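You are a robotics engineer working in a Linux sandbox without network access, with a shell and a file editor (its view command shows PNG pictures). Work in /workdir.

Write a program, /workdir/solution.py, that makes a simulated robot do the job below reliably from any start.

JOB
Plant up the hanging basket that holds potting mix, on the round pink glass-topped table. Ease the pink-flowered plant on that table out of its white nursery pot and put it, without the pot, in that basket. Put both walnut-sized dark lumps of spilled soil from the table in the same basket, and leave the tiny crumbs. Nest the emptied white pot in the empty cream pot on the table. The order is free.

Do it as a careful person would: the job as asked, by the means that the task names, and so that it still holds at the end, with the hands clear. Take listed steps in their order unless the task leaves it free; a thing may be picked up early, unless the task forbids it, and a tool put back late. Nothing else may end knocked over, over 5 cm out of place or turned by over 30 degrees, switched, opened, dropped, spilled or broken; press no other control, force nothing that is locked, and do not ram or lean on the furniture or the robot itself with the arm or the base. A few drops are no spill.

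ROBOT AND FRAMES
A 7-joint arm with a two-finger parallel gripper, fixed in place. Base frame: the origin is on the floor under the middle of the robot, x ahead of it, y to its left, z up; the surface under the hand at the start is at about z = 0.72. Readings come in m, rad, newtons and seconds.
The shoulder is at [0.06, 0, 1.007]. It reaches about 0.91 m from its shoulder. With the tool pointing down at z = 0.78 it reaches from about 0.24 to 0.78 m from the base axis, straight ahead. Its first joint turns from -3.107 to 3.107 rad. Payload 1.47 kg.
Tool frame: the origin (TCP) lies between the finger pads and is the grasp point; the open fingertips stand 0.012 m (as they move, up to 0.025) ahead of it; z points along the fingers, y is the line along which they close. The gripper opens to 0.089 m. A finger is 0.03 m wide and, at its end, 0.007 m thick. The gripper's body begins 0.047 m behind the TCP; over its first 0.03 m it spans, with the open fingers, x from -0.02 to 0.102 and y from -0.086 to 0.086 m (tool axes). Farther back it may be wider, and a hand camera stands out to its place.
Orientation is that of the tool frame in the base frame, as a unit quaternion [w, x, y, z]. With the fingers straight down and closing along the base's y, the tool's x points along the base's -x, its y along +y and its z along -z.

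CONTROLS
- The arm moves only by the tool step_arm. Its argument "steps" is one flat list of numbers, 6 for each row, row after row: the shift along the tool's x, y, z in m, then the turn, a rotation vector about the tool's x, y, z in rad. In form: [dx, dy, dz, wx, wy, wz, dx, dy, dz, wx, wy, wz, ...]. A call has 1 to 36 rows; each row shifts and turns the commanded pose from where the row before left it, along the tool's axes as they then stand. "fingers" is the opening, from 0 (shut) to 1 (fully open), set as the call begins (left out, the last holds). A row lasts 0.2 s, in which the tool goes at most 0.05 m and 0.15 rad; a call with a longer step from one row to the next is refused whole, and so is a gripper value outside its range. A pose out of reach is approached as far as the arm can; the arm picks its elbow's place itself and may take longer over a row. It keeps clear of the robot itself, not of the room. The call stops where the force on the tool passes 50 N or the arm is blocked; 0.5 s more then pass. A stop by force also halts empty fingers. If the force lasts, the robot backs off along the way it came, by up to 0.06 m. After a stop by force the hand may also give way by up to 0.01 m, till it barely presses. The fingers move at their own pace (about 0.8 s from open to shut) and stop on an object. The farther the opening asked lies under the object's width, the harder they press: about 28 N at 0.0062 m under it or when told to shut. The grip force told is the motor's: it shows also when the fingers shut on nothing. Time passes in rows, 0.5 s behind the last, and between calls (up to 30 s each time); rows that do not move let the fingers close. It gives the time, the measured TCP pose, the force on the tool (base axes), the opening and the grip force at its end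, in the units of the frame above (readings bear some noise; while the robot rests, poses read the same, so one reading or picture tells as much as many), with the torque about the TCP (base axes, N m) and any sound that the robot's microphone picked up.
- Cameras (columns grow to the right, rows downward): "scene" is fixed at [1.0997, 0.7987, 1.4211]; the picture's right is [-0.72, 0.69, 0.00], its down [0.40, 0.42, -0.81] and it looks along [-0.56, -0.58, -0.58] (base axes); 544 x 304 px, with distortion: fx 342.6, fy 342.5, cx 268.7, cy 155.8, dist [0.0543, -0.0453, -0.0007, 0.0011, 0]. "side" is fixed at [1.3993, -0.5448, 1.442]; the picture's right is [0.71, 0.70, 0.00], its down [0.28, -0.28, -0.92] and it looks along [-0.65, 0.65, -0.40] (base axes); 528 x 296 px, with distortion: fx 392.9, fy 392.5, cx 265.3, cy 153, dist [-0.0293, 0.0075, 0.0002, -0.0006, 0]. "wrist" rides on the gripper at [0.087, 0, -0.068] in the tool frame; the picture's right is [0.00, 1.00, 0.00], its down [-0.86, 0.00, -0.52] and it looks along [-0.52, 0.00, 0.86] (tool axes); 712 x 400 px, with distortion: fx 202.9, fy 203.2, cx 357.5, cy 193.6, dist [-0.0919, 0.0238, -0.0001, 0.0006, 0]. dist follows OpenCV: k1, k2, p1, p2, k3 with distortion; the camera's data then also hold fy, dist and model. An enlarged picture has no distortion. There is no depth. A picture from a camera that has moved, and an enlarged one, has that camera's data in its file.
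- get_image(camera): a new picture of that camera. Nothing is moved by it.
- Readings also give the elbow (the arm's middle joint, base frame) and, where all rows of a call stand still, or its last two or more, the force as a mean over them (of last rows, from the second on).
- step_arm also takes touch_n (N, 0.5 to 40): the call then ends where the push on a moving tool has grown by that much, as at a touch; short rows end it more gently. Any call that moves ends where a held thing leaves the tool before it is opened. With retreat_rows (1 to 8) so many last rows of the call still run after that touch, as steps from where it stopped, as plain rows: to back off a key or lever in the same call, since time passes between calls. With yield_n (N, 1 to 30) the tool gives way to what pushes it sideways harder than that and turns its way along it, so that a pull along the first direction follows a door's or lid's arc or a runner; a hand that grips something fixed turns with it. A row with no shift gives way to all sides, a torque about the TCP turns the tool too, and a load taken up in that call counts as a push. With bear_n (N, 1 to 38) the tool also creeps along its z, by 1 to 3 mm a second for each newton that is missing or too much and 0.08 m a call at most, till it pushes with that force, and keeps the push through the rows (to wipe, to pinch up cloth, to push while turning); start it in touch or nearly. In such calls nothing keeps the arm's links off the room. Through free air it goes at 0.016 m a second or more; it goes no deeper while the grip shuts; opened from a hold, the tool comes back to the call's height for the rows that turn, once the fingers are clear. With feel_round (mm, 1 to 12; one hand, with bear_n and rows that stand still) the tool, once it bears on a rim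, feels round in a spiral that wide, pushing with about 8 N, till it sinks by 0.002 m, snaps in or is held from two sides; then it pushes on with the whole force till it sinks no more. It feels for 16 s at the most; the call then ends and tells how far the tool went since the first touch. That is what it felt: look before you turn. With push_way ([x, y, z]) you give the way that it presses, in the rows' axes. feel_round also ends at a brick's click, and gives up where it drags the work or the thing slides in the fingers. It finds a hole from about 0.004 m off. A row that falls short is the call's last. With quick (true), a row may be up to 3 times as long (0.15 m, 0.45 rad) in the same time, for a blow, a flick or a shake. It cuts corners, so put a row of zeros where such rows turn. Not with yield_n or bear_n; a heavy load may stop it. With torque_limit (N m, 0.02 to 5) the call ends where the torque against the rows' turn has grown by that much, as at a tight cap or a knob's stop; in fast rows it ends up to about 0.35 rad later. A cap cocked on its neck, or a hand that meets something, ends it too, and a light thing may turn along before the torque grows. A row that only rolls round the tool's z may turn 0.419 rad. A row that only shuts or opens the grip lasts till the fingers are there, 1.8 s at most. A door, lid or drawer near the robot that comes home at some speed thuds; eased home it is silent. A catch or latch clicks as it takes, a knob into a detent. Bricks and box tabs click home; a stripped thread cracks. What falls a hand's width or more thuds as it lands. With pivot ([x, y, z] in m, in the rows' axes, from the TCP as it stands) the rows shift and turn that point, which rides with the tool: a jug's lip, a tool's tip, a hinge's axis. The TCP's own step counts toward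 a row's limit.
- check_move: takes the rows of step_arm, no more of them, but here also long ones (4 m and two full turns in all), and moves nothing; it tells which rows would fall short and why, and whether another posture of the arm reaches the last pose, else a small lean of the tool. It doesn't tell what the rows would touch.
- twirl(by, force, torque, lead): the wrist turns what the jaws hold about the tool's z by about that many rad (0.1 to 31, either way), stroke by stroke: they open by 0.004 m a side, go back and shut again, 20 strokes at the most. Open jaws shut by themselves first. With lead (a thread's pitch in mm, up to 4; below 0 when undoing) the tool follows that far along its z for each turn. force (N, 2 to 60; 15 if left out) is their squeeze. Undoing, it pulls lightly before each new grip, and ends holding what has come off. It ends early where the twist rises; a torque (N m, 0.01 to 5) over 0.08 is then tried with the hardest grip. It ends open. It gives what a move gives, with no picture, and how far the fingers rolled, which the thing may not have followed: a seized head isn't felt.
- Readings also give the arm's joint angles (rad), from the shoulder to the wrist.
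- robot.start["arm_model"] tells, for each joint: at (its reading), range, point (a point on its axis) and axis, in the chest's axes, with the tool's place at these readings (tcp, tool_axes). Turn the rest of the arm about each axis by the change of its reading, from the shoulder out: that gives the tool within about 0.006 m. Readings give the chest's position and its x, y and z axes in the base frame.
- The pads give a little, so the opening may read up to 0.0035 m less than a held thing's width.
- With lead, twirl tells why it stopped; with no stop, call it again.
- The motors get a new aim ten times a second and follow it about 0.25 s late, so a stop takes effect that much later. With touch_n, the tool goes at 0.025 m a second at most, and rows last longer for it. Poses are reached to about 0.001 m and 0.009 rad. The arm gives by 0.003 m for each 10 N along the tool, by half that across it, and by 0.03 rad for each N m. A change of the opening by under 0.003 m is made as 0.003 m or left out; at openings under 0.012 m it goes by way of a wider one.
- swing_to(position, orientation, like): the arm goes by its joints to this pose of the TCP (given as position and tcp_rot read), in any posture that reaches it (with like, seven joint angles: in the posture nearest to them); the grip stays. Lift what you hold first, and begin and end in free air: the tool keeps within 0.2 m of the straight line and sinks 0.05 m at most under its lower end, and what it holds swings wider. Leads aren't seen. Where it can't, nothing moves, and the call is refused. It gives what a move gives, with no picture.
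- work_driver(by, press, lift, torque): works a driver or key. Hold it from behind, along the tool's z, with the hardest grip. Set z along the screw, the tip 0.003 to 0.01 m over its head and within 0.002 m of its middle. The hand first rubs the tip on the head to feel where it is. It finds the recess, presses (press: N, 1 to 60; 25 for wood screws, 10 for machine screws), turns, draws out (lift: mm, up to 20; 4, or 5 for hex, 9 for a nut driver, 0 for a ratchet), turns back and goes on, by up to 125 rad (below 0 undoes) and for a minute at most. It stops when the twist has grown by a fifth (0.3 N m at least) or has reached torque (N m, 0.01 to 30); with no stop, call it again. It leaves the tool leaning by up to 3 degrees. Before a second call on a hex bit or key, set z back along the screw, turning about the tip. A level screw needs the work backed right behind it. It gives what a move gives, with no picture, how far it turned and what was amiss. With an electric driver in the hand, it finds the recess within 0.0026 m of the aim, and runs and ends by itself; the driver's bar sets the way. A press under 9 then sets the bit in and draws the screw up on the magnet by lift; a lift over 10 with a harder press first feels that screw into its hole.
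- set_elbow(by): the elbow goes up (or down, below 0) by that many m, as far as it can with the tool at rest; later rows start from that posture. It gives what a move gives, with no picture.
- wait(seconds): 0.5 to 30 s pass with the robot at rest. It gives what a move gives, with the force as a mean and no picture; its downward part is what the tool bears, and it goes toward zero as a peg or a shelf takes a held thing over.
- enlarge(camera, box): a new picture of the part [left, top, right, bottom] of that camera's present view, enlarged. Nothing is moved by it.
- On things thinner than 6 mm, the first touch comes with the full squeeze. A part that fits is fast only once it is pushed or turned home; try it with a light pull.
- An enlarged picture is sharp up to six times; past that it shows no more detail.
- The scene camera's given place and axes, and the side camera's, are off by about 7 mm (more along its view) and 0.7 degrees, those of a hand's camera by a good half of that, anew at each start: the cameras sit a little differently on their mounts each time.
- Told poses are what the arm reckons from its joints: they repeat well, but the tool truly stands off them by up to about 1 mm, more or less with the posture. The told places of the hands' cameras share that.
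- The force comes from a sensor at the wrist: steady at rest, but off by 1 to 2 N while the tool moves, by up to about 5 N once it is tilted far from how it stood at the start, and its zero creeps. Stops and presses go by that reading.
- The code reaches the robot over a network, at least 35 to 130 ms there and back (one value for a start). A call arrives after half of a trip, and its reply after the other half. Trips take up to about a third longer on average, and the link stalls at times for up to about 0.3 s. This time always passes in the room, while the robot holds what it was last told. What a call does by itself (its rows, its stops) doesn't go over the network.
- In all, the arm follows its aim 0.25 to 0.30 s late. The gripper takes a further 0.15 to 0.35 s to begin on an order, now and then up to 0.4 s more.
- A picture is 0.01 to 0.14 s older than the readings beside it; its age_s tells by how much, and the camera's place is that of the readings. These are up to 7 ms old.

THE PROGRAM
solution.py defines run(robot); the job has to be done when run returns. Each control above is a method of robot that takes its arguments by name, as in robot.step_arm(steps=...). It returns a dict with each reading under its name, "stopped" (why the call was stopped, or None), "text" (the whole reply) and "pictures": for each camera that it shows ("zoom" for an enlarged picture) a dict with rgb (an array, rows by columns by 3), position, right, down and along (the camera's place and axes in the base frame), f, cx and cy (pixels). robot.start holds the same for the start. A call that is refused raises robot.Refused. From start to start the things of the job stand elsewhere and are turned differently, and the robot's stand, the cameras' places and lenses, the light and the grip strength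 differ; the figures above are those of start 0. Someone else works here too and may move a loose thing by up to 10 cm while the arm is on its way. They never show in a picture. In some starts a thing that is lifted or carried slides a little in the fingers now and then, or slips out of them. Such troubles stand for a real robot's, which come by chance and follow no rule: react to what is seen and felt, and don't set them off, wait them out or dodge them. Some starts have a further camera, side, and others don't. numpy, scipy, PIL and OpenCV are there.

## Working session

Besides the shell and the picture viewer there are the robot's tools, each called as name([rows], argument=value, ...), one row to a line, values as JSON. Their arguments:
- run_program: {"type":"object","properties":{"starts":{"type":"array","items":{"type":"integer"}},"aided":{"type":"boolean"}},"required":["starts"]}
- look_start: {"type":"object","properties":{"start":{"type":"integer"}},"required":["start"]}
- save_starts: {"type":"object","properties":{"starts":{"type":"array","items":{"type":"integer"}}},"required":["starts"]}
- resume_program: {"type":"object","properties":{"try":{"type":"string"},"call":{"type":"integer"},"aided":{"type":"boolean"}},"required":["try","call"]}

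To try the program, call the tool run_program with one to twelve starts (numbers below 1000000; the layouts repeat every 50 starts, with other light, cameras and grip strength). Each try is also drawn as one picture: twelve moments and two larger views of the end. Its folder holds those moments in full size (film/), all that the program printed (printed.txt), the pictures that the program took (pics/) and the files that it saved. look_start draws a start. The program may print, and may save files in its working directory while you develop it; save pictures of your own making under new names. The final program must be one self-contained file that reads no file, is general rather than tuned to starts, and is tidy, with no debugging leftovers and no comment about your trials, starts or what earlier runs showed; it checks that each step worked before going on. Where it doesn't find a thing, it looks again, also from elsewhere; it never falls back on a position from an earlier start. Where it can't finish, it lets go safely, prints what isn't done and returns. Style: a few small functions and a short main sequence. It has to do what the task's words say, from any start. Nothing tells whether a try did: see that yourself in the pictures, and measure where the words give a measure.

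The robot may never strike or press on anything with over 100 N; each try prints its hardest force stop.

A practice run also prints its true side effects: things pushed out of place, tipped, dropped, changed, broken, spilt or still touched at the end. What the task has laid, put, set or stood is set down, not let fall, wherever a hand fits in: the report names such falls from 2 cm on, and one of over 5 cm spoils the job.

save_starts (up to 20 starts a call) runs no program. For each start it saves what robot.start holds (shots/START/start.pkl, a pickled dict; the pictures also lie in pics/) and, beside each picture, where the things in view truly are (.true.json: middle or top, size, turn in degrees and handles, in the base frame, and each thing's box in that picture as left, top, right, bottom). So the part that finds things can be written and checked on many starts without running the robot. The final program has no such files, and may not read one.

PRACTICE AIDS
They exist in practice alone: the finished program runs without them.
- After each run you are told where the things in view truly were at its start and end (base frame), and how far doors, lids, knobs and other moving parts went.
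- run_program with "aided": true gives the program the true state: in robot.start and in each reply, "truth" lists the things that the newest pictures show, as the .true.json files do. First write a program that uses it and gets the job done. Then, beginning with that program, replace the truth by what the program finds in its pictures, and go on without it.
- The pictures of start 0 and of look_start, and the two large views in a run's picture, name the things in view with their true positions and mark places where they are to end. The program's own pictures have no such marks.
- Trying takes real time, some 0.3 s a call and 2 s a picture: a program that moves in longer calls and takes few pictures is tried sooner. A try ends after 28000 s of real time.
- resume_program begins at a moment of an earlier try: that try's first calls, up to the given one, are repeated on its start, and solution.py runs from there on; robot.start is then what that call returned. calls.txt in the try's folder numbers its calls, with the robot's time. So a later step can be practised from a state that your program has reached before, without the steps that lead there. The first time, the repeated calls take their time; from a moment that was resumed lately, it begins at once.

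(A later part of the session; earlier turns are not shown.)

```bash
cd /workdir; cat src/a_core.py; cat src/d_debug.py
```

```text
"""Plant up the hanging basket.

The foliage gives the fingers no hold, so the plant is unpotted as a gardener would: the pot is
tipped over the table and drawn off the root ball, which is then lifted by its sides.
"""
from contextlib import suppress
from itertools import product

import cv2
import numpy as np
from scipy.spatial.transform import Rotation, Slerp

UP = np.array([0.0, 0.0, 1.0])
TABLE = 0.72
OPEN = 0.089
POT_FOOT, POT_RIM, POT_HEIGHT = 0.0375, 0.0535, 0.122
BALL_FOOT, BALL_TOP, BALL_HEIGHT = 0.033, 0.0455, 0.105
BASKET_RIM, BASKET_HEIGHT = 0.187, 0.155
GLASS, TABLE_RIM = 0.29, 0.306
LYING, POT_LYING, NESTED = 69, 82.5, 0.036
TRAVEL = 1.07
# How far beyond the basket's middle the plant is set, to leave the hand room behind it.
REACH = 0.108

# Where the emptied pot is stood: distance from the table's middle, angle from the basket.
STAND = (0.247, 214.8)
# The pot's mouth while it is drawn off the root ball: along the table, over it, and the pot's tilt.
POUR = ((0.116, 0.04, 80), (0.11, 0.05, 95), (0.095, 0.052, 106), (0.07, 0.05, 106), (0.04, 0.042, 106),
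        (0.03, 0.024, 103), (0.018, 0.009, 100), (-0.025, 0.007, 99), (-0.04, 0.03, 97))
# The hand on its way out of the basket: back, up, and the dip of the fingers.
EXIT = ((0.03, 0.008, 24), (0.06, 0.018, 27), (0.09, 0.035, 30), (0.115, 0.075, 37), (0.14, 0.13, 45), (0.16, 0.25, 50))
# How far the hand is round the pot from the top while tipping it; its height and dip on the root ball.
POUR_SIDE, BALL_GRIP, BALL_DIP = 35, 0.072, 16
# The hand on its way along the lying root ball: forward and up in the ball's axes, and the dip.
SLIDE_ON = ((-0.11, 0.012, 13), (-0.045, 0.015, 13), (-0.02, 0.025, 13), (-0.011, 0.048, 14), (-0.004, BALL_GRIP, BALL_DIP))
# A lump's width as it is seen, crumbs and all, and the width of its firm core.
CLOD_CORE = ((0.0335, 0.0265), (0.04, 0.0367), (0.045, 0.0383), (0.0495, 0.0387), (0.051, 0.0459))


class Setback(Exception):
    """A step did not work; it can be tried again after a new look."""


class Slip(Setback):
    """The held thing has left the fingers."""


# ---------------------------------------------------------------- geometry (angles in degrees)

def unit(v):
    return v / np.linalg.norm(v)


def heading(azimuth):
    return np.array([np.cos(np.radians(azimuth)), np.sin(np.radians(azimuth)), 0.0])


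def azimuth_of(v):
    return np.degrees(np.arctan2(v[1], v[0]))


def wrapped(angle):
    return (angle + 180) % 360 - 180


def turn(axis, angle):
    return Rotation.from_rotvec(np.radians(angle) * np.asarray(axis, float)).as_matrix()


def at_height(p, z):
    return np.array([p[0], p[1], z])


def apart(a, b):
    return np.hypot(a[0] - b[0], a[1] - b[1])


def above(place):
    """The nearest point to a place that the arm reaches with ease at the height of travel."""
    radius = np.hypot(place[0], place[1])
    return at_height(np.asarray(place) * np.clip(radius, 0.34, 0.66) / radius, TRAVEL)


def tool(azimuth, pitch=0.0, roll=0.0):
    """Fingers down, then raised by pitch towards the azimuth; the camera is behind or below."""
    return turn(UP, azimuth) @ turn([0, 1, 0], 180 - pitch) @ turn(UP, roll)


def leaning(azimuth, tilt):
    """A thing's axes (forward, left, own up) when it is tipped towards the azimuth."""
    return turn(UP, azimuth) @ turn([0, 1, 0], tilt)


def rotation_vector(matrix):
    return Rotation.from_matrix(matrix).as_rotvec()


# ---------------------------------------------------------------- arm

class Kinematics:
    def __init__(self, start):
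        model = start["arm_model"]
        self.zero = np.array(model["at"])
        self.limits = np.array(model["range"])
        self.points = np.array(model["point"]) + start["chest position"]
        self.axes = np.array([unit(np.array(a)) for a in model["axis"]])
        self.tcp = np.array(model["tcp"]) + start["chest position"]
        self.frame = Rotation.from_quat(np.roll(start["tcp_rot"], -1)).as_matrix()

    def forward(self, joints):
        R, t, points, axes = np.eye(3), np.zeros(3), [], []
        turns = Rotation.from_rotvec(self.axes * (joints - self.zero)[:, None]).as_matrix()
        for step, point, axis in zip(turns, self.points, self.axes):
            points.append(R @ point + t)
            axes.append(R @ axis)
            t, R = t + R @ (point - step @ point), R @ step
        return R @ self.tcp + t, R @ self.frame, np.array(points), np.array(axes)

    def solve(self, joints, p, R, rounds):
        joints, ease = np.array(joints, float), np.array([1, 1, 0.3, 1, 1, 1, 1])
        for _ in range(rounds):
            now, frame, points, axes = self.forward(joints)
            error = np.r_[p - now, 0.3 * rotation_vector(R @ frame.T)]
            J = np.vstack([np.cross(axes, now - points).T, 0.3 * axes.T]) * ease
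            step = ease * (J.T @ np.linalg.solve(J @ J.T + 1e-4 * np.eye(6), error))
            joints += step * min(1, 0.4 / max(np.abs(step).max(), 1e-9))
        return joints, np.linalg.norm(error)

    def posture(self, p, R):
        """The joint angles of the elbow-up arm at the pose, and how far it stays off the pose."""
        joints = np.array([np.arctan2(p[1], p[0]), 0.4, 0, 1.7, 0, 1.05, 0])
        joints[6] = swing_and_twist(self.forward(joints)[1], R)[1]
        joints, error = self.solve(joints, p, R, 16)
        joints[6] = np.radians(wrapped(np.degrees(joints[6])))
        return joints, error

    def at_ease(self, p, R):
        """Whether the arm holds the pose with its elbow well bent."""
        joints, error = self.posture(p, R)
        return error < 0.002 and joints[3] > 0.75

    def reaches(self, p, R, obstacles):
        """Whether the arm holds the pose away from its stops, with its forearm clear of the obstacles."""
        joints, error = self.posture(p, R)
        room = np.minimum(joints - self.limits[:, 0], self.limits[:, 1] - joints)
        _, _, points, axes = self.forward(joints)
        forearm = points[4] - np.outer([0, 0.07, 0.14], axes[4])
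        return (error < 0.002 and room.min() > 0.25 and joints[3] > 0.75 and joints[5] > 0.2
                and least_gap(forearm, 0.055, obstacles) > 0)


def swing_and_twist(R0, R1):
    """The turn from R0 to R1 as a swing of the tool's z and a twist about it (rad)."""
    normal = np.cross(R0[:, 2], R1[:, 2])
    size = np.linalg.norm(normal)
    swing = normal / max(size, 1e-9) * np.arctan2(size, R0[:, 2] @ R1[:, 2])
    return swing, rotation_vector((Rotation.from_rotvec(swing).as_matrix() @ R0).T @ R1)[2]


class Arm:
    def __init__(self, robot):
        self.robot = robot
        self.kinematics = Kinematics(robot.start)
        self.aim = OPEN
        self.read(robot.start)

    def read(self, reply):
        self.p = np.array(reply["position"])
        self.R = Rotation.from_quat(np.roll(reply["tcp_rot"], -1)).as_matrix()
        self.joints = np.array(reply["joint angles"])
        self.force = np.array(reply["ft_force"])
        self.torque = np.array(reply["wrist_torque"])
        self.width, self.squeeze = reply["grip_width"], reply["finger_force"]

    def way(self, poses, step, sweep):
        """Poses a short step apart, from here on; the wrist rolls the way that avoids its stop."""
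        way, joints = [(self.p, self.R)], self.joints
        for p1, R1 in poses:
            p0, R0 = way[-1]
            swing, twist = swing_and_twist(R0, R1)

            def pose(s):
                swung = Rotation.from_rotvec(s * swing).as_matrix() @ R0
                return p0 + s * (p1 - p0), swung @ turn(UP, np.degrees(s * twist))

            for s in np.linspace(0, 1, 7)[1:]:
                joints, _ = self.kinematics.solve(joints, *pose(s), 2)
            if abs(joints[6]) > np.pi + 0.1 and abs(twist) > 0.3:
                other_way = 2 * np.pi * np.sign(joints[6])
                twist, joints[6] = twist - other_way, joints[6] - other_way
            angle = np.hypot(np.linalg.norm(swing), twist)
            count = int(np.ceil(max(np.linalg.norm(p1 - p0) / step, angle / sweep) - 1e-6))
            way += [pose(s) for s in np.linspace(0, 1, count + 1)[1:]]
        return way

    def off(self, pose):
        p, R = pose
        return np.linalg.norm(self.p - p) + 0.15 * np.linalg.norm(rotation_vector(self.R.T @ R))

    def follow(self, poses, step=0.04, sweep=0.13, **options):
        """Move through the poses. Returns whether a touch that was asked for ended the move."""
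        way = self.way(poses, step, sweep)
        while len(way) > 1:
            rows = [np.r_[Ra.T @ (pb - pa), rotation_vector(Ra.T @ Rb)]
                    for (pa, Ra), (pb, Rb) in zip(way[:36], way[1:37])]
            reply = self.robot.step_arm(steps=np.ravel(rows).tolist(), **options)
            self.read(reply)
            stop, done = reply["stopped"] or "", len(rows)
            if "touch_n" in options and "changed by" in stop:
                return True
            if "left the tool" in stop:
                self.rest()
                if not self.holds():
                    self.grip(self.aim + 0.015)
                    raise Slip("it slipped out of the fingers")
                nearest = min(range(done + 1), key=lambda k: self.off(way[k]))
                way = self.way(way[min(nearest + 1, len(way) - 1):], 1.1 * step, 1.1 * sweep)
            elif stop:
                raise Setback(stop)
            else:
                way = way[done:]
        if self.off(poses[-1]) > 0.02:
            raise Setback("the arm fell short")
        return False

    def go(self, p, R=None, **options):
        return self.follow([(np.array(p), self.R if R is None else R)], **options)

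    def lower(self, z, force):
        """Go straight down till something is felt, to the height z at most."""
        return self.go(at_height(self.p, z), step=0.004, touch_n=force)

    def grip(self, width):
        before, self.aim = self.width, width
        self.read(self.robot.step_arm(steps=[0.0] * 6, fingers=float(np.clip(width / OPEN, 0, 1))))
        if abs(self.width - before) < 0.0015 < abs(self.width - width):
            self.rest()

    def holds(self):
        return self.squeeze > 1.2 and self.width > 0.002

    def rest(self, seconds=0.5):
        self.read(self.robot.wait(seconds=seconds))

    def load(self):
        self.rest()
        return -self.force[2]

    def aloft(self, p, R):
        """The frame for the height of travel over a pose: its own, or with the fingers straight down."""
        if self.kinematics.at_ease(above(p), R):
            return R
        return Rotation.from_rotvec(swing_and_twist(R, tool(0))[0]).as_matrix() @ R

    def travel(self, p, R, opening):
        """With the hand empty: rise above everything on the table, swing over, and come down."""
        if self.p[2] < TRAVEL - 0.02:
            self.go(above(self.p), self.aloft(self.p, self.R))
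        over = self.aloft(p, R)
        try:
            self.read(self.robot.swing_to(position=above(p).tolist(),
                                          orientation=np.roll(Rotation.from_matrix(over).as_quat(), 1).tolist(),
                                          like=self.kinematics.posture(above(p), over)[0].tolist()))
        except self.robot.Refused:
            self.go(above(p), over)
        self.go(p, R, fingers=opening / OPEN)


# ---------------------------------------------------------------- room for the hand

def hand_balls(width):
    """Balls (x, y, z, radius in the tool frame) that cover the hand and its camera."""
    y = width / 2
    pairs = [(0, y, 0.003, 0.016), (0, y + 0.015, -0.03, 0.02), (0, 0.03 + 0.8 * y, -0.06, 0.021)]
    return np.array(pairs + [(x, -y, z, r) for x, y, z, r in pairs] + [
        (0, 0, -0.065, 0.03), (0, 0, -0.11, 0.055), (0, 0, -0.16, 0.055), (0, 0, -0.21, 0.055),
        (0.05, 0, -0.085, 0.018), (0.087, 0, -0.075, 0.022)])


def least_gap(points, radii, obstacles):
    """The least gap between balls and obstacles, which are rings: (middle, radii, heights over the table)."""
    gap = np.inf
    for middle, inner, outer, low, high in obstacles:
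        r, z = np.linalg.norm(points[..., :2] - middle[:2], axis=-1), points[..., 2] - TABLE
        out = np.array([np.maximum(inner - r if inner else -1, r - outer), np.maximum(low - z, z - high)])
        distance = np.linalg.norm(np.maximum(out, 0), axis=0) + np.minimum(out.max(axis=0), 0)
        gap = min(gap, (distance - radii).min())
    return gap


def clearance(poses, width, obstacles):
    """The least gap between the hand and the obstacles on the way through the poses."""
    knots, times = np.arange(len(poses)), np.linspace(0, len(poses) - 1, 6 * len(poses) - 5)
    places = np.array([np.interp(times, knots, along) for along in zip(*(p for p, _ in poses))]).T
    frames = Slerp(knots, Rotation.from_matrix([R for _, R in poses]))(times).as_matrix()
    balls = hand_balls(width)
    return least_gap(places[:, None] + balls[:, :3] @ frames.transpose(0, 2, 1), balls[:, 3], obstacles)


def best_way(arm, ways, width, obstacles, enough, in_hand=False):
    """Of (cost, poses) pairs, the reachable poses that best weigh cost against room (in mm)."""
    gaps = [clearance(poses, width, obstacles) for _, poses in ways]
    ranks = [cost - 1000 * (min(gap, enough) + 3 * min(gap, 0)) for (cost, _), gap in zip(ways, gaps)]
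    for k in np.argsort(ranks):
        poses = ways[k][1]
        if (in_hand or gaps[k] > -0.008) and all(arm.kinematics.reaches(*pose, obstacles) for pose in poses[:0:-1]):
            return poses
    raise Setback("there is no room for the hand")


def drawn_back(p, R, distance, straight):
    """The pose at a distance along a way out that runs straight back for a stretch and then up."""
    return p - min(distance, straight) * R[:, 2] + max(distance - straight, 0) * UP, R


LOG = open('log.txt', 'w')
np.set_printoptions(precision=3, suppress=True, linewidth=200)
def log(*a): print(*a, file=LOG, flush=True)
SHORT = {'pink calibrachoa plant': 'pl', 'pink calibrachoa nursery pot': 'pot', 'spare nursery pot': 'cr', 'planted hanging basket': 'bk', 'soil clod': 'cl', 'plant food jar': 'jar', 'plant label': 'lab'}
KEYS = {'stopped', 'text', 'time_s', 'position', 'tcp_rot', 'ft_force', 'wrist_torque', 'grip_width', 'finger_force', 'joint angles', 'elbow', 'chest position', 'chest axes', 'pictures', 'arm_model', 'truth', 'taken'}
class Spy:
    def __init__(s, robot):
        s.robot = robot; s.start = dict(robot.start); s.start.setdefault('arm_model', None); s.last = robot.start; s.Refused = robot.Refused; s.seen = {}; s.n = 0
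    def __getattr__(s, name):
        def call(**k):
            r = s.last = getattr(s.robot, name)(**k); s.n += 1; ch = []
            for t in r.get('truth', []):
                if t['name'] in SHORT:
                    key = SHORT[t['name']] + ('%d' % (t['size'][0] * 1000) if t['name'] == 'soil clod' else '')
                    v = np.r_[t['centre'], t['tilt'] / 1000, t['yaw'] / 3000]
                    if key not in s.seen or np.abs(v - s.seen[key]).max() > 0.0025:
                        s.seen[key] = v; ch.append('%s(%d %d %d t%d y%d)' % (key, *np.round(v[:3] * 1000), t['tilt'], t['yaw']))
            sh = [t for t in r.get('truth', []) if t['name'] == 'pink calibrachoa shoots']
            bent = sorted(int(t['now']) for t in sh if abs(t['now']) > 11)
            if bent: ch.append('sh%s' % bent)
            ch += ['%s=%s' % (k, str(r[k])[:60]) for k in r if k not in KEYS and not k.startswith('joints allow') and 'times' not in k and k != 'mean force' and not k.startswith('stopped')]
            if 'position' in r:
                log(s.n, '(%d %d %d)' % tuple(np.round(np.array(r['position']) * 1000)), 'F%.0f,%.0f,%.0f' % tuple(r['ft_force']), 'w%.1f/%.0f' % (r['grip_width'] * 1000, r['finger_force']), 'j %.1f %.1f %.1f' % tuple(np.array(r['joint angles'])[[0, 2, 6]]), (r['stopped'] or '')[8:44], *[r[k] for k in r if 'sound' in k], *ch)
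            elif ch: log(s.n, name, *ch)
            return r
        return call
import pickle, sys, builtins
TRUE = {}
def true_ball(T):
    pl = [t for t in T if t['name'] == 'pink calibrachoa plant']; sh = [t for t in T if t['name'] == 'pink calibrachoa shoots']
    if not pl or len(sh) < 4: return None
    c = np.array(pl[0]['centre']); ax = [np.array(t['axis']) for t in sh]
    A = unit(max((np.cross(x, y) for x in ax for y in ax), key=np.linalg.norm)); A *= np.sign(A @ (np.array(sh[0]['pivot']) - c))
    t = min(sh, key=lambda t: (np.array(t['centre']) - c) @ A); d = np.array(t['pivot']) - c
    e = unit(np.cross(t['axis'], A)); br = turn(A, 20) @ (e * np.sign(e @ d)); top = unit(UP - A * A[2] + 1e-9)
    return c, A, np.degrees(np.arctan2(br @ np.cross(top, A), br @ top))
def mm(v): return '(%s)' % ' '.join('%.0f' % (x * 1000) for x in v)
def instrument():
    view = Job.view
    def view2(job):
        v = view(job); r = job.robot.last; job.count = getattr(job, 'count', 0) + 1; T = r.get('truth', [])
        for n in {t['name'] for t in T}: TRUE[n] = [t for t in T if t['name'] == n]
        if true_ball(T): TRUE['ball'] = true_ball(T)
        who = sys._getframe(1).f_code.co_name
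        if who == 'carry_plant' and true_ball(T):
            c, A, b = true_ball(T); A_ = job.arm.R.T @ A; log('SEE truehold h%.0f dip %.1f side %.1f' % (1000 * ((job.arm.p - c) @ A + 0.0525), np.degrees(np.arctan2(-A_[2], -A_[0])), np.degrees(A_[1])))
        if who == 'look': who = getattr(sys._getframe(1).f_locals['see'], '__name__', 'x').strip('<>')
        pickle.dump(dict(tag=who, pic=r['pictures']['wrist'], truth=T, p=job.arm.p, R=job.arm.R, width=job.arm.width, mounting=job.mounting.copy(), table=job.table, basket=job.basket, pots=dict(job.pots), plant=job.plant), open('snap%02d_%s.pkl' % (job.count, who), 'wb'))
        return v
    Job.view = view2
    def err(name, p): return mm(min((p[:2] - t['centre'][:2] for t in TRUE[name]), key=np.linalg.norm)) if name in TRUE else mm(p)
    POTS = dict(white='pink calibrachoa nursery pot', cream='spare nursery pot')
    shares = []
    for fn in ('find_upright', 'find_lying', 'find_table'):
        def wrap(f):
            def g(*a, **k):
                r = f(*a, **k); shares.append('%.2f' % r[-1]); return r
            return g
        globals()[fn] = wrap(globals()[fn])
    def told(name, text):
        f = getattr(Job, name)
        def g(job, *a, **k):
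            r = f(job, *a, **k)
            try: t = text(job, *a)
            except Exception as e: t = ''
            log('SEE', name[4:], 'ok' if r else 'NO', t, *shares); shares.clear(); return r
        g.__name__ = name; setattr(Job, name, g)
    told('see_table', lambda j, v: 'T' + mm(j.table[:2]) + ' B' + err('planted hanging basket', j.basket) + ' ahead %.0f' % j.ahead)
    told('see_mounting', lambda j, v: mm(j.mounting[:2]))
    told('see_pot', lambda j, v, n, *a: n + err(POTS[n], j.pots[n]))
    told('see_clods', lambda j, v: ' '.join(err('soil clod', c) for c in j.clods))
    def ball(j, v):
        f, ax = j.plant
        if 'ball' not in TRUE: return mm(f) + ' az %.0f branch %.0f' % (azimuth_of(ax[:, 2]), j.branch)
        c, A, b = TRUE['ball']; t = mm(f + 0.0525 * ax[:, 2] - c) + ' daz %.0f tilt %.0f branch %.0f/%.0f' % (wrapped(azimuth_of(ax[:, 2]) - azimuth_of(A)), np.degrees(np.arccos(A[2])), j.branch, b)
        return t
    told('see_pots', lambda j, v: ('FALLEN ' if j.fallen else '') + err(POTS['white'], j.pots['white']))
    told('see_ball', ball); told('see_planted', lambda j, v: '')
    for fn in PHASES:
        def wrap(f, fn=fn):
            def g(*a, **k):
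                log('PHASE', fn); return f(*a, **k)
            g.__name__ = fn; return g
        if fn in globals(): globals()[fn] = wrap(globals()[fn])
    cw = clod_outline
    def cw2(v, c):
        e, a = cw(v, c); t = min(TRUE.get('soil clod', [dict(centre=c, yaw=0, size=[0], tilt=0)]), key=lambda t: apart(t['centre'], c))
        pickle.dump(dict(zoom=SPY.last['pictures']['zoom'], clod=c, truth=t), open('zoom%03d.pkl' % SPY.n, 'wb'))
        log('SEE cl%.0f %.0fx%.0f a%.0f%s' % (t['size'][0] * 1000, *(1000 * e), wrapped(2 * (a - t['yaw'])) / 2, ' t%d' % t['tilt'] if t['tilt'] > 9 else '')); return e, a
    globals()['clod_outline'] = cw2
    bw = best_way
    def bw2(arm, ways, width, obstacles, *a):
        poses = bw(arm, ways, width, obstacles, *a); g = clearance(poses, width, obstacles)
        log('SEE' if g < 0.005 else 'way', 'gap %.0f' % (g * 1000), sys._getframe(1).f_code.co_name); return poses
    globals()['best_way'] = bw2
    grip = Arm.grip
    def grip2(arm, w):
        grip(arm, w); who = sys._getframe(1).f_code.co_name
        if who in ('close_on_clod', 'grasp_ball') and (arm.squeeze > 0.7 or SPY.last['stopped']): log('SEE g%.1f:%.1f/%.0f%s' % (w * 1000, arm.width * 1000, arm.squeeze, 'L' if SPY.last['stopped'] else ''))
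    Arm.grip = grip2
PHASES = ('grasp_clod', 'carry_clod', 'grasp_potted', 'pour', 'stand_pot', 'right_pot', 'pinch_pot', 'grasp_ball', 'carry_plant', 'bed_in', 'leave_plant', 'stand_clear', 'pick_up_fallen')
def print(*a, **k):
    if k: return builtins.print(*a, **k)
    log('PRINT', *a)
def run(robot):
    global NO
    NO = STARTS.get((round(robot.start['position'][0], 3), round(robot.start['position'][1], 3)))
    log('START', NO, list(robot.start['pictures'])); instrument()
    global SPY; SPY = Spy(robot)
    try: globals().get('probe', main)(SPY)
    except Exception as e:
        import traceback; log('EXC', traceback.format_exc()[-700:]); builtins.print('EXC', repr(e)[:90])
    if 'ball' in TRUE: log('END tilt %.0f' % np.degrees(np.arccos(TRUE['ball'][1][2])), np.round(TRUE['ball'][1], 2))
STARTS= {(0.338, 0.413): 0, (0.377, 0.272): 1, (0.359, -0.105): 2, (0.373, 0.01): 3, (0.213, 0.411): 4, (0.387, 0.055): 5, (0.391, -0.043): 6, (0.364, 0.018): 7, (0.366, 0.139): 8, (0.294, 0.126): 9, (0.291, 0.36): 10, (0.336, 0.415): 11, (0.44, 0.185): 12, (0.335, 0.143): 13, (0.417, 0.25): 14, (0.354, -0.101): 15, (0.39, -0.028): 16, (0.38, -0.043): 17, (0.361, 0.152): 18, (0.383, -0.08): 19, (0.397, 0.253): 20, (0.303, 0.103): 21, (0.381, 0.075): 22, (0.313, 0.215): 23, (0.185, 0.307): 24, (0.374, 0.273): 25, (0.394, 0.033): 26, (0.346, 0.406): 27, (0.251, 0.441): 28, (0.388, 0.005): 29, (0.368, 0.31): 30, (0.188, 0.413): 31, (0.352, 0.267): 32, (0.377, 0.105): 33, (0.377, 0.378): 34, (0.383, -0.083): 35, (0.216, 0.423): 36, (0.12, 0.447): 37, (0.384, 0.079): 38, (0.372, 0.121): 39, (0.22, 0.411): 40, (0.474, 0.246): 41, (0.249, 0.333): 42, (0.438, 0.176): 43, (0.344, 0.246): 44, (0.356, 0.398): 45, (0.409, 0.051): 46, (0.383, -0.021): 47, (0.36, 0.155): 48, (0.372, 0.275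): 49}
ST0={'arm_model': {'at': [0.97564, 0.08762, 0.00279, 1.50901, -0.00105, 1.54601, -2.16386], 'range': [[-3.05433, 3.05433], [-2.02458, 2.05949], [-3.05433, 3.05433], [-0.05236, 3.15905], [-3.05433, 3.05433], [-1.65806, 3.10669], [-3.05433, 3.05433]], 'point': [[0.06, 0.0, 0.0], [0.06, 0.0, 0.0], [0.0744, 0.0212, 0.2919], [0.1036, 0.0646, 0.2873], [0.2959, 0.3503, 0.3559], [0.2959, 0.3503, 0.3559], [0.3383, 0.4132, 0.2589]], 'axis': [[0.0, 0.0, 1.0], [-0.8281, 0.5606, 0.0], [0.049, 0.0724, 0.9962], [-0.8296, 0.5583, 0.0002], [0.5582, 0.8293, -0.0258], [-0.8296, 0.5583, -0.0008], [0.0002, -0.0012, -1.0]], 'slides': [False, False, False, False, False, False, False], 'tcp': [0.3383, 0.413, 0.1091], 'tool_axes': [[-1.0, -0.0006, -0.0002], [-0.0006, 1.0, -0.0012], [0.0002, -0.0012, -1.0]]}, 'chest position': [-0.0001, -0.0, 1.0069], 'position': [0.3382, 0.4131, 1.116], 'tcp_rot': [0.0, -0.001, 1.0, -0.001]}

_K = Kinematics
def Kinematics(start): return _K(start if start['time_s'] == 0 else ST0)
```

```bash
cd /workdir; cat src/b_view.py; cat tl.py mkjob.py src/p13.py b.sh sum.sh f.sh tw.py
```

```text
# ---------------------------------------------------------------- pictures

def solid(*circles):
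    """Points on circles (radius, height) about a thing's axis; their hull is its shape."""
    return np.array([radius * heading(angle) + height * UP
                     for radius, height in circles for angle in range(0, 360, 12)])


POT = solid((POT_FOOT, 0), (POT_RIM, POT_HEIGHT))
BALL = solid((BALL_FOOT + 0.002, 0.001), (BALL_TOP, BALL_HEIGHT - 0.002))
LEAVES = solid((0.11, 0.135), (0.115, 0.18), (0.07, 0.235))
CLOD = solid((0.012, -0.012), (0.018, -0.005), (0.018, 0.005), (0.012, 0.012))
JAR = solid((0.045, 0), (0.045, 0.15))
BASKET = solid((0.11, 0), (0.165, 0.08), (BASKET_RIM, BASKET_HEIGHT))
BALL_SIDE = np.array([[np.interp(height, (0, BALL_HEIGHT), (BALL_FOOT, BALL_TOP)) * heading(angle) + height * UP
                       for angle in range(142, 219, 2)] for height in np.arange(0.016, 0.056, 0.001)])
# The blossoms on the plant's trailing branch, with the branch towards -x.
BLOSSOMS = np.array([(-0.098, 0.038, 0.048), (-0.086, -0.022, 0.072), (-0.106, 0.026, 0.116), (-0.074, -0.05, 0.144)])


def placed(shape, foot, axes=np.eye(3)):
    return foot + shape @ axes.T


def ramp(values, middle, softness):
    return np.clip((values - middle) / softness, -1, 1)


def hand_parts(width):
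    """Corner points, in the tool frame, of the parts of the hand that its camera sees."""
    y, tip = width / 2, 0.027 - 0.012 * (width / OPEN) ** 2
    boxes = [((y - 0.003, y + 0.013), (-0.03, tip)), ((y - 0.008, y + 0.034), (-0.07, tip - 0.038)),
             ((0, 0.08), (-0.08, -0.042))]
    return [np.array([(x, side * y, z) for x in (-0.02, 0.019) for y in ys for z in zs])
            for ys, zs in boxes for side in (1, -1)]


class View:
    """A picture with its camera. Its colours are kept as brightness, redness and yellowness."""

    def __init__(self, picture, hand=np.eye(3), mounting=np.zeros(3)):
        self.hand = hand
        self.origin = picture["position"] + hand @ mounting
        self.axes = np.array([picture["right"], picture["down"], picture["along"]])
        self.focal = np.array([picture["f"], picture.get("fy", picture["f"])])
        self.centre = np.array([picture["cx"], picture["cy"]])
        self.distortion = np.array(picture.get("dist", np.zeros(5)))
        self.size = picture["rgb"].shape[:2]
        r, g, b = np.log(cv2.GaussianBlur(picture["rgb"].astype(np.float32), (0, 0), 1.2) + 8).transpose(2, 0, 1)
        self.colours = np.array([(r + g + b) / 3, r - g, g - b])
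        self.pink = (r - g > 0.35) & (g - b < -0.08)

    def pixels(self, points):
        local = (points - self.origin) @ self.axes.T
        xy = local[..., :2] / np.maximum(local[..., 2:], 0.002)
        r2 = np.minimum((xy ** 2).sum(axis=-1, keepdims=True), ((self.centre / self.focal) ** 2).sum())
        k1, k2 = self.distortion[:2]
        return np.clip(self.centre + self.focal * xy * (1 + k1 * r2 + k2 * r2 ** 2), -9000, 9000)

    def sample(self, image, points):
        return cv2.remap(image.astype(np.float32), self.pixels(points).astype(np.float32), None, cv2.INTER_LINEAR)

    def outline(self, points):
        """The window of the picture that the hull of the points lies in, and its mask there."""
        hull = cv2.convexHull(np.round(16 * self.pixels(points)).astype(np.int32))[:, 0]
        low = np.clip(hull.min(axis=0) // 16, 0, np.array(self.size[::-1]) - 1)
        high = np.clip(hull.max(axis=0) // 16 + 2, low + 1, self.size[::-1])
        mask = cv2.fillConvexPoly(np.zeros((high - low)[::-1], np.uint8), hull - 16 * low, 1, shift=4)
        return (slice(low[1], high[1]), slice(low[0], high[0])), mask.astype(bool)

    def region(self, hulls):
        covered = np.zeros(self.size, bool)
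        for window, mask in map(self.outline, hulls):
            covered[window] |= mask
        return covered

    def classify(self, table, hand):
        """Maps of how much each pixel speaks for (1) or against (-1) pots, soil, leaves and basket."""
        camera = np.array([[self.focal[0], 0, self.centre[0]], [0, self.focal[1], self.centre[1]], [0, 0, 1]])
        grid = np.indices(self.size)[::-1].reshape(2, -1).T.astype(float)
        xy = cv2.undistortPoints(grid[:, None], camera, self.distortion)[:, 0]
        rays = (np.c_[xy, np.ones(len(xy))] @ self.axes).reshape(*self.size, 3)
        ground = self.origin + rays * (TABLE - self.origin[2]) / np.minimum(rays[..., 2:], -1e-3)
        reach = np.linalg.norm(ground - table, axis=2)
        free = ~self.region(hand)
        bright, red, yellow = self.colours
        grey = free & (reach < GLASS) & (np.abs(red - 0.06) < 0.15) & (np.abs(yellow) < 0.1)
        grey = grey if grey.sum() > 200 else free
        grey = grey & (yellow < np.percentile(yellow[grey], 10) + 0.04)
        glass = grey & (np.abs(bright - np.percentile(bright[grey], 35)) < 0.25)
        bright, red, yellow = self.colours - np.median(self.colours[:, glass], axis=1)[:, None, None]
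        green = (red < -0.12) & (yellow > 0.12)
        flowers = self.pink & (np.abs(reach - TABLE_RIM) > 0.03)
        plain = free & (cv2.dilate((green | flowers).astype(np.uint8), np.ones((3, 3))) == 0)
        pale = np.maximum(ramp(bright, 0.5, 0.2), np.minimum(ramp(bright, 0.1, 0.1), ramp(yellow, 0.1, 0.03)))
        floor = (reach > TABLE_RIM) & (yellow < 0.08) & (pale > 0)
        dull = (cv2.morphologyEx(bright, cv2.MORPH_OPEN, np.ones((9, 9))) < 0.55)
        self.maps = {
            "pot": np.where(self.pink, -1, pale) * (plain & ~floor),
            "clod": np.where(dull, ramp(yellow, 0.04, 0.025), -1) * (plain & (reach < TABLE_RIM + 0.02)),
            "ball": np.where(dull, np.minimum(ramp(yellow, 0.06, 0.03), ramp(red, 0, 0.03)), -1) * (plain & (bright > -0.5)),
            "leaves": np.where(green | flowers & (reach < GLASS), 1, -0.4 * ~self.pink) * free,
            "blossoms": cv2.GaussianBlur(np.float32(flowers & (reach < GLASS)), (0, 0), 3),
            "basket": np.where(bright < -0.3, 0, np.minimum(ramp(yellow, 0.1, 0.05), ramp(red, 0.06, 0.04))) * plain}
        return self


class Evidence:
    """What some views say about one kind of thing, with other known things blanked out."""

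    def __init__(self, views, kind, others=()):
        self.layers = [(view, view.maps[kind] * ~view.region(others)) for view in views]

    def votes(self, points):
        """The votes inside the outline of the points, and how many pixels that outline holds."""
        total, area = 0.0, 1
        for view, image in self.layers:
            window, mask = view.outline(points)
            total, area = total + image[window][mask].sum(), area + mask.sum()
        return total, area

    def score(self, points):
        return self.votes(points)[0]

    def share(self, points):
        return np.divide(*self.votes(points))


def climb(score, guesses, steps):
    """From the best of the guesses, step uphill with ever shorter steps."""
    best = np.array(max(guesses, key=score), float)
    value, steps = score(best), np.diag(steps)
    moves = [a + b for a in (*steps, *-steps) for b in (0 * a, *steps, *-steps) if a @ b == 0]
    for scale in 0.5 ** np.arange(5):
        for _ in range(20):
            top, move = max(((score(best + scale * move), move) for move in moves), key=lambda pair: pair[0])
            if top <= value:
                break
            value, best = top, best + scale * move
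    return best


def places_around(middle, radius, step):
    span = np.arange(-int(radius / step), int(radius / step) + 1) * step
    return [(middle[0] + x, middle[1] + y) for x in span for y in span if np.hypot(x, y) <= radius]


def flat_grid(middle, radius, step, z):
    span = np.arange(-radius, radius, step)
    x, y = np.meshgrid(middle[0] + span, middle[1] + span)
    return np.dstack([x, y, np.full_like(x, z)])


def ring_mean(image, inner, outer, step):
    """At each cell of a flat grid, the mean of the image over a ring round it."""
    span = np.arange(-int(outer / step), int(outer / step) + 1) * step
    distance = np.hypot(*np.meshgrid(span, span))
    ring = (inner <= distance) & (distance < outer)
    return cv2.filter2D(image, -1, ring / ring.sum())


def find_table(views):
    """The middle of the pink ring, and the share of the ring that was seen."""
    grid = flat_grid((0, 0), 1.2, 0.004, TABLE)
    pink = sum(view.sample(view.pink, grid) for view in views) / len(views)
    fit = sum(sign * ring_mean(pink, TABLE_RIM + a, TABLE_RIM + b, 0.004)
              for sign, a, b in ((1, -0.012, 0.012), (-0.5, -0.04, -0.02), (-0.5, 0.02, 0.04)))
    return grid[np.unravel_index(fit.argmax(), fit.shape)], fit.max()


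def find_upright(evidence, shape, middle, radius, z=TABLE):
    """The foot of the best fitting upright thing near the middle, and how well it fills its outline."""
    def points(place):
        return placed(shape, at_height(place, z))

    place = climb(lambda place: evidence.score(points(place)), places_around(middle, radius, 0.02), (0.008, 0.008))
    return at_height(place, z), evidence.share(points(place))


def find_clods(evidence, table):
    """The places of walnut-sized brown patches with bare glass round them, the clearest first."""
    grid = flat_grid(table, TABLE_RIM + 0.04, 0.002, TABLE + 0.015)
    layers = [view.sample(image, grid) for view, image in evidence.layers]
    say = np.maximum(sum(np.abs(layer) for layer in layers), 1)
    brown = sum(layers) / say
    inside = ring_mean(brown, 0, 0.015, 0.002)
    around = ring_mean(brown, 0.03, 0.04, 0.002)
    fit = np.where((inside > 0.45) & (around < -0.15), inside - around, 0)
    fit[np.linalg.norm(grid[..., :2] - table[:2], axis=2) > TABLE_RIM] = 0
    clods = []
    while fit.max() > 1.25:
        peak = grid[np.unravel_index(fit.argmax(), fit.shape)]
        distance = np.linalg.norm(grid - peak, axis=2)
        clods.append(grid[(distance < 0.027) & (brown > 0)].mean(axis=0))
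        fit[distance < 0.032] = 0
    return clods


def clod_outline(view, clod):
    """A lump's narrow and long widths and the azimuth of its length, from an enlarged view from above."""
    grid = flat_grid(clod, 0.05, 0.0007, clod[2])
    distance, yellow = np.linalg.norm(grid - clod, axis=2), cv2.blur(view.sample(view.colours[2], grid), (2, 2))
    edge = 0.25 * np.median(yellow[distance < 0.012]) + 0.75 * np.percentile(yellow[np.abs(distance - 0.04) < 0.005], 65)
    brown = cv2.morphologyEx(((yellow > edge) & (distance < 0.035)).astype(np.uint8), cv2.MORPH_OPEN, np.ones((4, 4)))
    patches = cv2.findContours(brown, cv2.RETR_EXTERNAL, cv2.CHAIN_APPROX_NONE)[0]
    patch = max(patches, key=cv2.contourArea, default=None)
    if patch is None or min(cv2.minAreaRect(patch)[1]) < 30:
        raise Setback("the lump is no longer there")
    points = grid[cv2.fillConvexPoly(0 * brown, cv2.convexHull(patch), 1) > 0]
    slant = (view.origin - clod)[:2] / (view.origin - clod)[2]
    spreads, ways = np.linalg.eigh(np.cov(points[:, :2].T) - 0.007 ** 2 * np.outer(slant, slant))
    return 4 * np.sqrt(np.abs(spreads)), azimuth_of(ways[:, 1])


def find_lying(evidence, shape, tilt, middle, radius, azimuths=range(0, 360, 30)):
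    """Foot and axes of the best fitting thing that lies tipped on the edge of its foot."""
    edge, height = np.hypot(*shape[0, :2]), shape[-1, 2]

    def pose(x, y, azimuth):
        axes = leaning(azimuth, tilt)
        return at_height((x, y) - height / 2 * axes[:2, 2], TABLE + edge * np.sin(np.radians(tilt))), axes

    def score(values):
        return evidence.score(placed(shape, *pose(*values)))

    places = places_around(middle, radius, 0.025)
    fits = [climb(score, [(*place, azimuth) for place in places], (0.008, 0.008, 8)) for azimuth in azimuths]
    foot, axes = pose(*max(fits, key=score))
    return foot, axes, evidence.share(placed(shape, foot, axes))


def find_branch(views, foot, axes):
    """The angle of the trailing branch round the lying plant, from the top towards its left."""
    angles = np.arange(-130, 131)
    points = np.array([placed(BLOSSOMS, foot, axes @ turn(UP, -angle)) for angle in angles])
    pink = np.array([view.sample(view.maps["blossoms"], points) for view in views])
    return angles[(pink.min(axis=0) + pink.mean(axis=0)).sum(axis=1).argmax()]
import glob,re,sys,numpy as np
for d in sorted(sum((glob.glob('runs/%s*'%a) for a in sys.argv[1:]),[])):
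    try: L=open(d+'/log.txt').read().split('\n')
    except: continue
    ph='';pl=None;rows=[];B=None;f0=None
    for l in L:
        if l.startswith('PHASE'):
            if l[6:]=='leave_plant': rows=[(pl,F-f0,sh,tcp)]
            if l[6:]=='bed_in': f0=None
            ph=l[6:]
        m=re.search(r'pl\((\S+) (\S+) (\S+) t(\d+)',l)
        if m: pl=np.array(m.groups(),float)
        m=re.search(r'bk\((\S+) (\S+)',l)
        if m: B=np.array(m.groups(),float)
        m=re.match(r'\d+ \((\S+) (\S+) (\S+)\) F\S+,(\S+) ',l)
        if m:
            F=float(m.group(4)); tcp=float(m.group(3)); s=re.search(r'sh\[(-?\d+)',l); sh=s.group(1) if s else '-'
            if f0 is None: f0=F
            if ph=='leave_plant' and len(rows)<4: rows.append((pl,0,sh,tcp))
        if l.startswith('END') and rows:
            a=np.arctan2(B[1],B[0])+np.radians(28); u=np.array([np.cos(a),np.sin(a)]); v=np.array([-u[1],u[0]]); A=np.array(re.findall(r'-?\d\.\d*',l)[:2],float)
            print('%7s'%d[5:].replace('_start','/'),'F%2.0f tcp%.0f'%(rows[0][1],rows[0][3]),' | '.join('%3.0f,%3.0f,%3.0f t%2.0f %3s'%((p[:2]-B)@u,(p[:2]-B)@v,p[2],p[3],s) for p,_,s,_ in rows),'=> fwd %.0f left %.0f'%(np.degrees(np.arcsin(A@u)),np.degrees(np.arcsin(A@v))))
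"""mkjob.py RUN SNAPGLOB : prints a job_at(robot) that rebuilds the Job from a snap"""
import sys,glob,pickle,numpy as np
s=pickle.load(open(sorted(glob.glob('runs/%s/snap%s.pkl'%(sys.argv[1],sys.argv[2])))[0],'rb'))
A=lambda v:'np.array(%s)'%np.round(np.array(v),5).tolist()
print(f'''
def job_at(robot):
    job = Job.__new__(Job); job.robot = robot; job.arm = Arm(robot); job.arm.aim = job.arm.width
    job.table, job.basket, job.mounting = {A(s['table'])}, {A(s['basket'])}, {A(s['mounting'])}
    job.ahead = azimuth_of(job.basket - job.table); job.lane = azimuth_of(job.basket) + 28
    job.pots = dict({', '.join(k+'='+A(v) for k,v in s['pots'].items())}); job.clods = []; job.cream_home = job.fallen = job.jar = None; job.dip = BALL_DIP; job.gathered = 0; job.planted = False
    job.plant = ({A(s['plant'][0])}, {A(s['plant'][1])})
    return job
''')

def job_at(robot):
    job = Job.__new__(Job); job.robot = robot; job.arm = Arm(robot); job.arm.aim = job.arm.width
    job.table, job.basket, job.mounting = np.array([0.544, 0.344, 0.72]), np.array([0.639, 0.483, 0.72]), np.array([-0.00374, 0.00599, 0.0])
    job.ahead = azimuth_of(job.basket - job.table); job.lane = azimuth_of(job.basket) + 28
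    job.pots = dict(white=np.array([0.6705, 0.1635, 0.756])); job.clods = []; job.cream_home = job.fallen = job.jar = None; job.dip = BALL_DIP; job.gathered = 0
    job.plant = (np.array([0.3731, 0.18724, 0.75268]), np.array([[0.28993, -0.58779, 0.75528], [0.21064, 0.80902, 0.54874], [-0.93358, 0.0, 0.35837]]))
    return job

def probe(robot):
    job = job_at(robot); job.branch = 23
    arm, (foot, axes) = job.arm, job.plant
    hover, *poses = [held(foot, axes @ turn(UP, np.sign(job.branch) * np.clip(68 - abs(job.branch), 0, lean)),
                          side_grasp(forward, up, dip, 0)) for forward, up, dip, lean in SLIDE_ON]
    arm.go(*poses[0])
    for p, R in arm.way(poses, 0.003, 0.13)[6:]:
        arm.go(p, R); log('  up %.0f' % (1000 * (arm.p - foot) @ axes[:, 2]), 'T', np.round(arm.torque @ arm.R, 2), 'Ft', np.round(arm.force @ arm.R, 1))
        robot.get_image(camera='wrist') if np.linalg.norm(arm.force) > 2.5 else 0
    job.view()
#!/bin/bash
cd /workdir/src; cat "$@" > ../solution.py; python3 -m pyflakes ../solution.py 2>/dev/null | head; python3 -c "import ast;ast.parse(open('/workdir/solution.py').read())"
#!/bin/bash
# sum.sh RUNPREFIX : one block per start
for d in $(ls -dv /workdir/runs/$1*); do echo -n "${d##*_start}: "; grep -h "^\(${2:-SEE\|PRINT\|EXC\|END}\)" $d/log.txt | grep -v "^SEE \(pot ok\|table ok\|clods\)" | sed 's/^SEE //; s/ ok / /; s/^pot //; s/^PRINT [a-z_]*: /!/' | cut -c1-110 | paste -sd'|' ; done
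f () { sed -n "/$2/,/$3/p" runs/$1/log.txt | grep -v "^SEE \(pot\|clods\)\|^[0-9]* get_image$" | sed 's/ in row [0-9]*: the force on the tool cha.\?/ TOUCH/; s/ in row \([0-9]*\): the held thing left the t[o]*/ LEFT\1/; s/ j -\?[0-9.]* -\?[0-9.]* -\?[0-9.]*//' | cut -c1-${5:-120} | head -${4:-40}; }
from tk import *
def rimdist(P,B): return np.hypot(np.linalg.norm(P[:,:2]-B[:2],axis=1)-0.18,P[:,2]-0.87).min()
seen=set()
for n in range(50):
    k=tuple(np.round(layout(n)['T'][:2],2))
    if k in seen: continue
    seen.add(k); job=make(n); K=job.arm.kinematics; out=[]
    for pitch in (22,19,16):
      for away in (0,14):
        fw=heading(job.lane); p=at_height(job.basket+0.103*fw,0.86); R=turn(UP,away)@turn(fw,-7)@tool(job.lane,90-pitch)
        q,e=K.posture(p,R); _,_,pts,ax=K.forward(q)
        fore=pts[4]-np.outer(np.linspace(0,0.2,9),ax[4]); hand=p-np.outer(np.linspace(0.1,0.25,9),R[:,2])
        out.append('%d/%d: %.0f %.0f'%(pitch,away,1000*rimdist(fore,job.basket),1000*rimdist(hand,job.basket)))
    print(np.array(k),' | '.join(out))
```

```bash
cd /workdir; cp -r src src_ctx15; python3 tl.py 112 113 114 118 123; ls runs/123_start70 runs/123_start70/film; . ./f.sh; f 123_start70 "PHASE bed_in" "END" 40 150
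```

```text
 112/34 F 9 tcp862  95,  6,844 t10 -25 |  93,  6,850 t 8 -14 |  95,  6,849 t10   - |  86,  3,849 t 5   - => fwd -3 left 4
 112/38 F 6 tcp860 105,  3,843 t21 -31 | 105,  3,843 t21 -26 | 108,  4,844 t22 -26 | 109, -6,844 t26   - => fwd 26 left -4
 112/41 F 8 tcp862 108, 10,846 t15 -33 | 102,  9,849 t12 -15 | 102,  9,849 t12 -13 |  98,  7,848 t 7   - => fwd 7 left 3
 112/45 F 7 tcp862  99,  7,844 t15 -29 |  96,  5,849 t11 -14 |  97,  7,848 t10   - |  94,  7,848 t 9   - => fwd 7 left 5
 112/46 F 9 tcp859  98,  5,845 t11 -19 |  95,  4,848 t 8 -11 |  95,  4,848 t 8   - |  95,  4,848 t 8   - => fwd 2 left 5
 112/47 F11 tcp862 109,  4,849 t 9 -23 | 105,  4,854 t 6 -12 | 105,  4,854 t 6   - | 104,  2,854 t 3   - => fwd 3 left 2
 112/48 F 4 tcp861 109, 11,848 t17 -35 | 107, 11,851 t14 -29 | 107, 11,851 t15 -17 | 101,  6,850 t10   - => fwd 9 left 4
 112/49 F13 tcp860 115, 13,848 t12 -26 | 112, 12,853 t 8 -17 | 112, 12,853 t 8   - | 107, 10,852 t 4   - => fwd -44 left -19
 113/49 F 8 tcp860 107,  5,842 t21 -29 | 107,  4,845 t20 -22 | 110,  6,845 t22 -22 | 100,  1,845 t12   - => fwd 12 left -0
 113/50 F12 tcp860 107,  5,842 t17 -33 | 106,  5,848 t13 -17 | 106,  5,848 t13   - | 104,  3,847 t10   - => fwd 10 left 1
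 113/51 F 6 tcp861 103,  9,846 t24 -28 | 102,  9,849 t22 -20 | 105, 10,849 t24 -20 | 107, -7,846 t32   - => fwd 29 left -12
 113/52 F11 tcp857 111,  7,845 t15 -28 | 106,  7,850 t10 -15 | 106,  7,850 t10   - | 102,  6,850 t 6   - => fwd 3 left 4
 113/53 F 3 tcp862 105,  7,849 t29 -28 | 102,  7,849 t27 -21 | 105,  8,849 t31 -22 | 105, -6,845 t33   - => fwd 33 left -6
 113/54 F12 tcp863 113, 10,850 t 9 -24 | 112,  7,856 t 7 -11 | 112, 10,856 t 7   - | 106,  7,856 t 3   - => fwd -2 left 3
 113/55 F 9 tcp861 102,  3,842 t15 -32 | 101,  3,847 t12 -18 | 103,  3,847 t13 -14 |  99,  2,847 t10   - => fwd 8 left 6
 113/56 F 9 tcp866 106,  8,845 t16 -32 | 103,  8,850 t12 -15 | 106,  8,849 t14 -15 |  99,  7,849 t 8   - => fwd 6 left 4
 114/51 F 4 tcp861 109,  7,848 t20 -38 | 109,  7,848 t20 -28 | 113,  9,850 t24 -28 | 112, -5,847 t25   - => fwd 24 left -8
 114/53 F 5 tcp860  94,  5,840 t27 -38 |  92,  5,843 t24 -27 |  93,  5,844 t25 -24 |  99, -9,841 t37   - => fwd 36 left -6
 114/57 F 7 tcp866 115,  4,853 t19 -29 | 111,  3,857 t13 -11 | 114,  7,856 t16 -14 | 106, -2,853 t 7   - => fwd 5 left -0
 114/59 F 3 tcp862 104, 21,855 t13   - | 100, 20,853 t11   - | 103, 23,853 t13   - |  90, 14,852 t 9   - => fwd 2 left -9
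 114/60 F 6 tcp865 106,  3,845 t18 -33 | 103,  2,849 t14 -17 | 105,  3,849 t16 -14 | 100, -0,849 t12   - => fwd 13 left 1
 118/61 F13 tcp861 114,  8,850 t14 -32 | 111,  6,857 t 9 -13 | 112,  9,857 t10   - |  96,  4,854 t 7   - => fwd -54 left -9
 118/62 F 6 tcp870 114,  4,850 t27 -33 | 110,  2,853 t26 -24 | 112,  4,853 t27 -22 |  96,  1,850 t11   - => fwd 10 left 5
 118/63 F14 tcp860 112,  5,844 t17 -32 | 112,  3,852 t15 -18 | 113,  5,851 t15 -14 | 106,  2,851 t 9   - => fwd 8 left 1
 118/65 F 9 tcp868 113,  7,851 t12 -30 | 115,  6,859 t 9 -15 | 114,  8,858 t10   - | 100,  6,856 t 6   - => fwd -4 left 4
 118/67 F 8 tcp861 105,  3,844 t17 -33 | 104,  1,849 t13 -16 | 106,  2,849 t16 -15 | 102, -2,849 t11   - => fwd 11 left 3
 123/64 F 4 tcp865  95,  8,850 t15 -21 |  92,  6,851 t13 -14 |  94,  7,851 t14   - |  51,-20,839 t38   - => fwd -29 left -23
 123/70 F 8 tcp868 111,  5,854 t12 -28 | 106,  5,856 t 8 -13 | 107,  6,857 t 9   - |  62,  4,846 t33   - => fwd -53 left -2
 123/72 F 5 tcp867  94,  6,852 t18 -23 |  94,  6,852 t18 -12 |  96,  5,853 t17   - |  94,  1,852 t15   - => fwd 17 left -0
 123/73 F 7 tcp862 101,  5,843 t17 -33 |  99,  4,848 t13 -17 | 101,  4,848 t15 -13 | 109, -5,844 t26   - => fwd 26 left -2
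 123/74 F 5 tcp865 103,  7,846 t17 -35 | 100,  6,849 t13 -17 | 102,  8,849 t14 -12 |  99,  5,848 t11   - => fwd 10 left 4
 123/75 F 9 tcp862  97,  8,846 t13 -21 |  95,  7,850 t10 -11 |  98,  9,850 t11   - |  98,  4,849 t11   - => fwd 11 left -0
 123/76 F10 tcp860 100,  4,843 t16 -30 |  98,  2,848 t13 -16 |  99,  3,848 t14 -11 |  96, -0,847 t11   - => fwd 11 left 4
 123/77 F 9 tcp861 101,  7,844 t18 -36 | 102,  7,850 t16 -29 | 107, 10,850 t21 -28 |  92,  5,849 t 8   - => fwd 7 left 5
runs/123_start70:
calls.txt
film
film.png
log.txt
pics
printed.txt
snap01_see_table.pkl
snap02_see_table.pkl
snap03_see_mounting.pkl
snap04_see_mounting.pkl
snap05_see_mounting.pkl
snap06_see_table.pkl
snap07_see_table.pkl
snap08_see_clods.pkl
snap09_see_clods.pkl
snap10_measure_clod.pkl
snap11_grasp_clod.pkl
snap12_see_clods.pkl
snap13_see_clods.pkl
snap14_measure_clod.pkl
snap15_grasp_clod.pkl
snap16_see_clods.pkl
snap17_see_clods.pkl
snap18_lambda.pkl
snap19_lambda.pkl
snap20_see_potted.pkl
snap21_see_potted.pkl
snap22_see_again.pkl
snap23_see_again.pkl
snap24_see_pots.pkl
snap25_see_pots.pkl
snap26_pinch_pot.pkl
snap27_see_ball.pkl
snap28_see_ball.pkl
snap29_grasp_ball.pkl
snap30_carry_plant.pkl
snap31_see_ball.pkl
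snap32_see_ball.pkl
snap33_grasp_ball.pkl
snap34_carry_plant.pkl
snap35_carry_plant.pkl
snap36_see_planted.pkl
snap37_see_planted.pkl
solution.py
zoom041.pkl
zoom071.pkl

runs/123_start70/film:
00_0s.png
01_26s.png
02_45s.png
03_73s.png
04_94s.png
05_132s.png
06_158s.png
07_202s.png
08_241s.png
09_304s.png
10_359s.png
11_432s.png
PHASE bed_in
213 (730 552 915) F-1,-0,-1 w82.8/16 
214 (729 552 913) F-1,-1,-1 w82.8/16 TOUCH
215 (728 551 908) F-1,-1,-0 w82.8/17  pl(735 564 894 t12 y-74)
216 (727 549 902) F-1,-1,-0 w82.8/16  pl(734 562 887 t12 y-74)
217 (726 547 898) F-0,-1,0 w82.8/16  pl(732 560 883 t12 y-74) sh[-12]
218 (726 545 893) F-1,-1,0 w82.8/16  pl(732 559 878 t12 y-74) sh[-15]
219 (724 544 888) F-1,-2,1 w82.8/16  pl(730 557 874 t12 y-74) sh[-19]
220 (724 542 884) F-1,-1,2 w82.8/16  pl(731 555 869 t12 y-74) sh[-21]
221 (722 540 878) F-0,-2,4 w82.8/16  pl(729 553 864 t12 y-75) sh[-24]
222 (721 539 874) F-1,-2,5 w82.4/16  pl(727 551 859 t13 y-74) sh[-26]
223 (720 537 868) F-1,-3,7 w82.4/16  pl(727 550 854 t12 y-74) sh[-28]
PHASE leave_plant
224 (720 537 868) F-1,-1,3 w88.8/0  pl(725 546 856 t8 y-72) sh[-13]
225 (721 537 870) F-1,-1,2 w88.8/0  pl(725 547 857 t9 y-63)
226 (682 396 1030) F-1,-0,1 w88.8/0  pl(705 506 846 t33 y-66)
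227 (678 381 1116) F-0,-0,1 w88.8/0  pl(700 491 842 t54 y-65) cl49(610 457 809 t98 y22)
228 (592 291 1070) F0,0,-0 w88.8/0 
229 (592 292 1071) F0,0,-0 w88.8/0 
230 (592 292 1071) F0,0,0 w88.8/0 
232 (503 427 1069) F0,0,-0 w88.8/0  pl(700 490 839 t54 y-66)
233 (503 426 1071) F0,0,-0 w88.8/0 
234 (503 426 1071) F0,0,-0 w88.8/0 
SEE planted ok  0.91 0.31
END tilt 54 [-0.35 -0.72  0.59]
```

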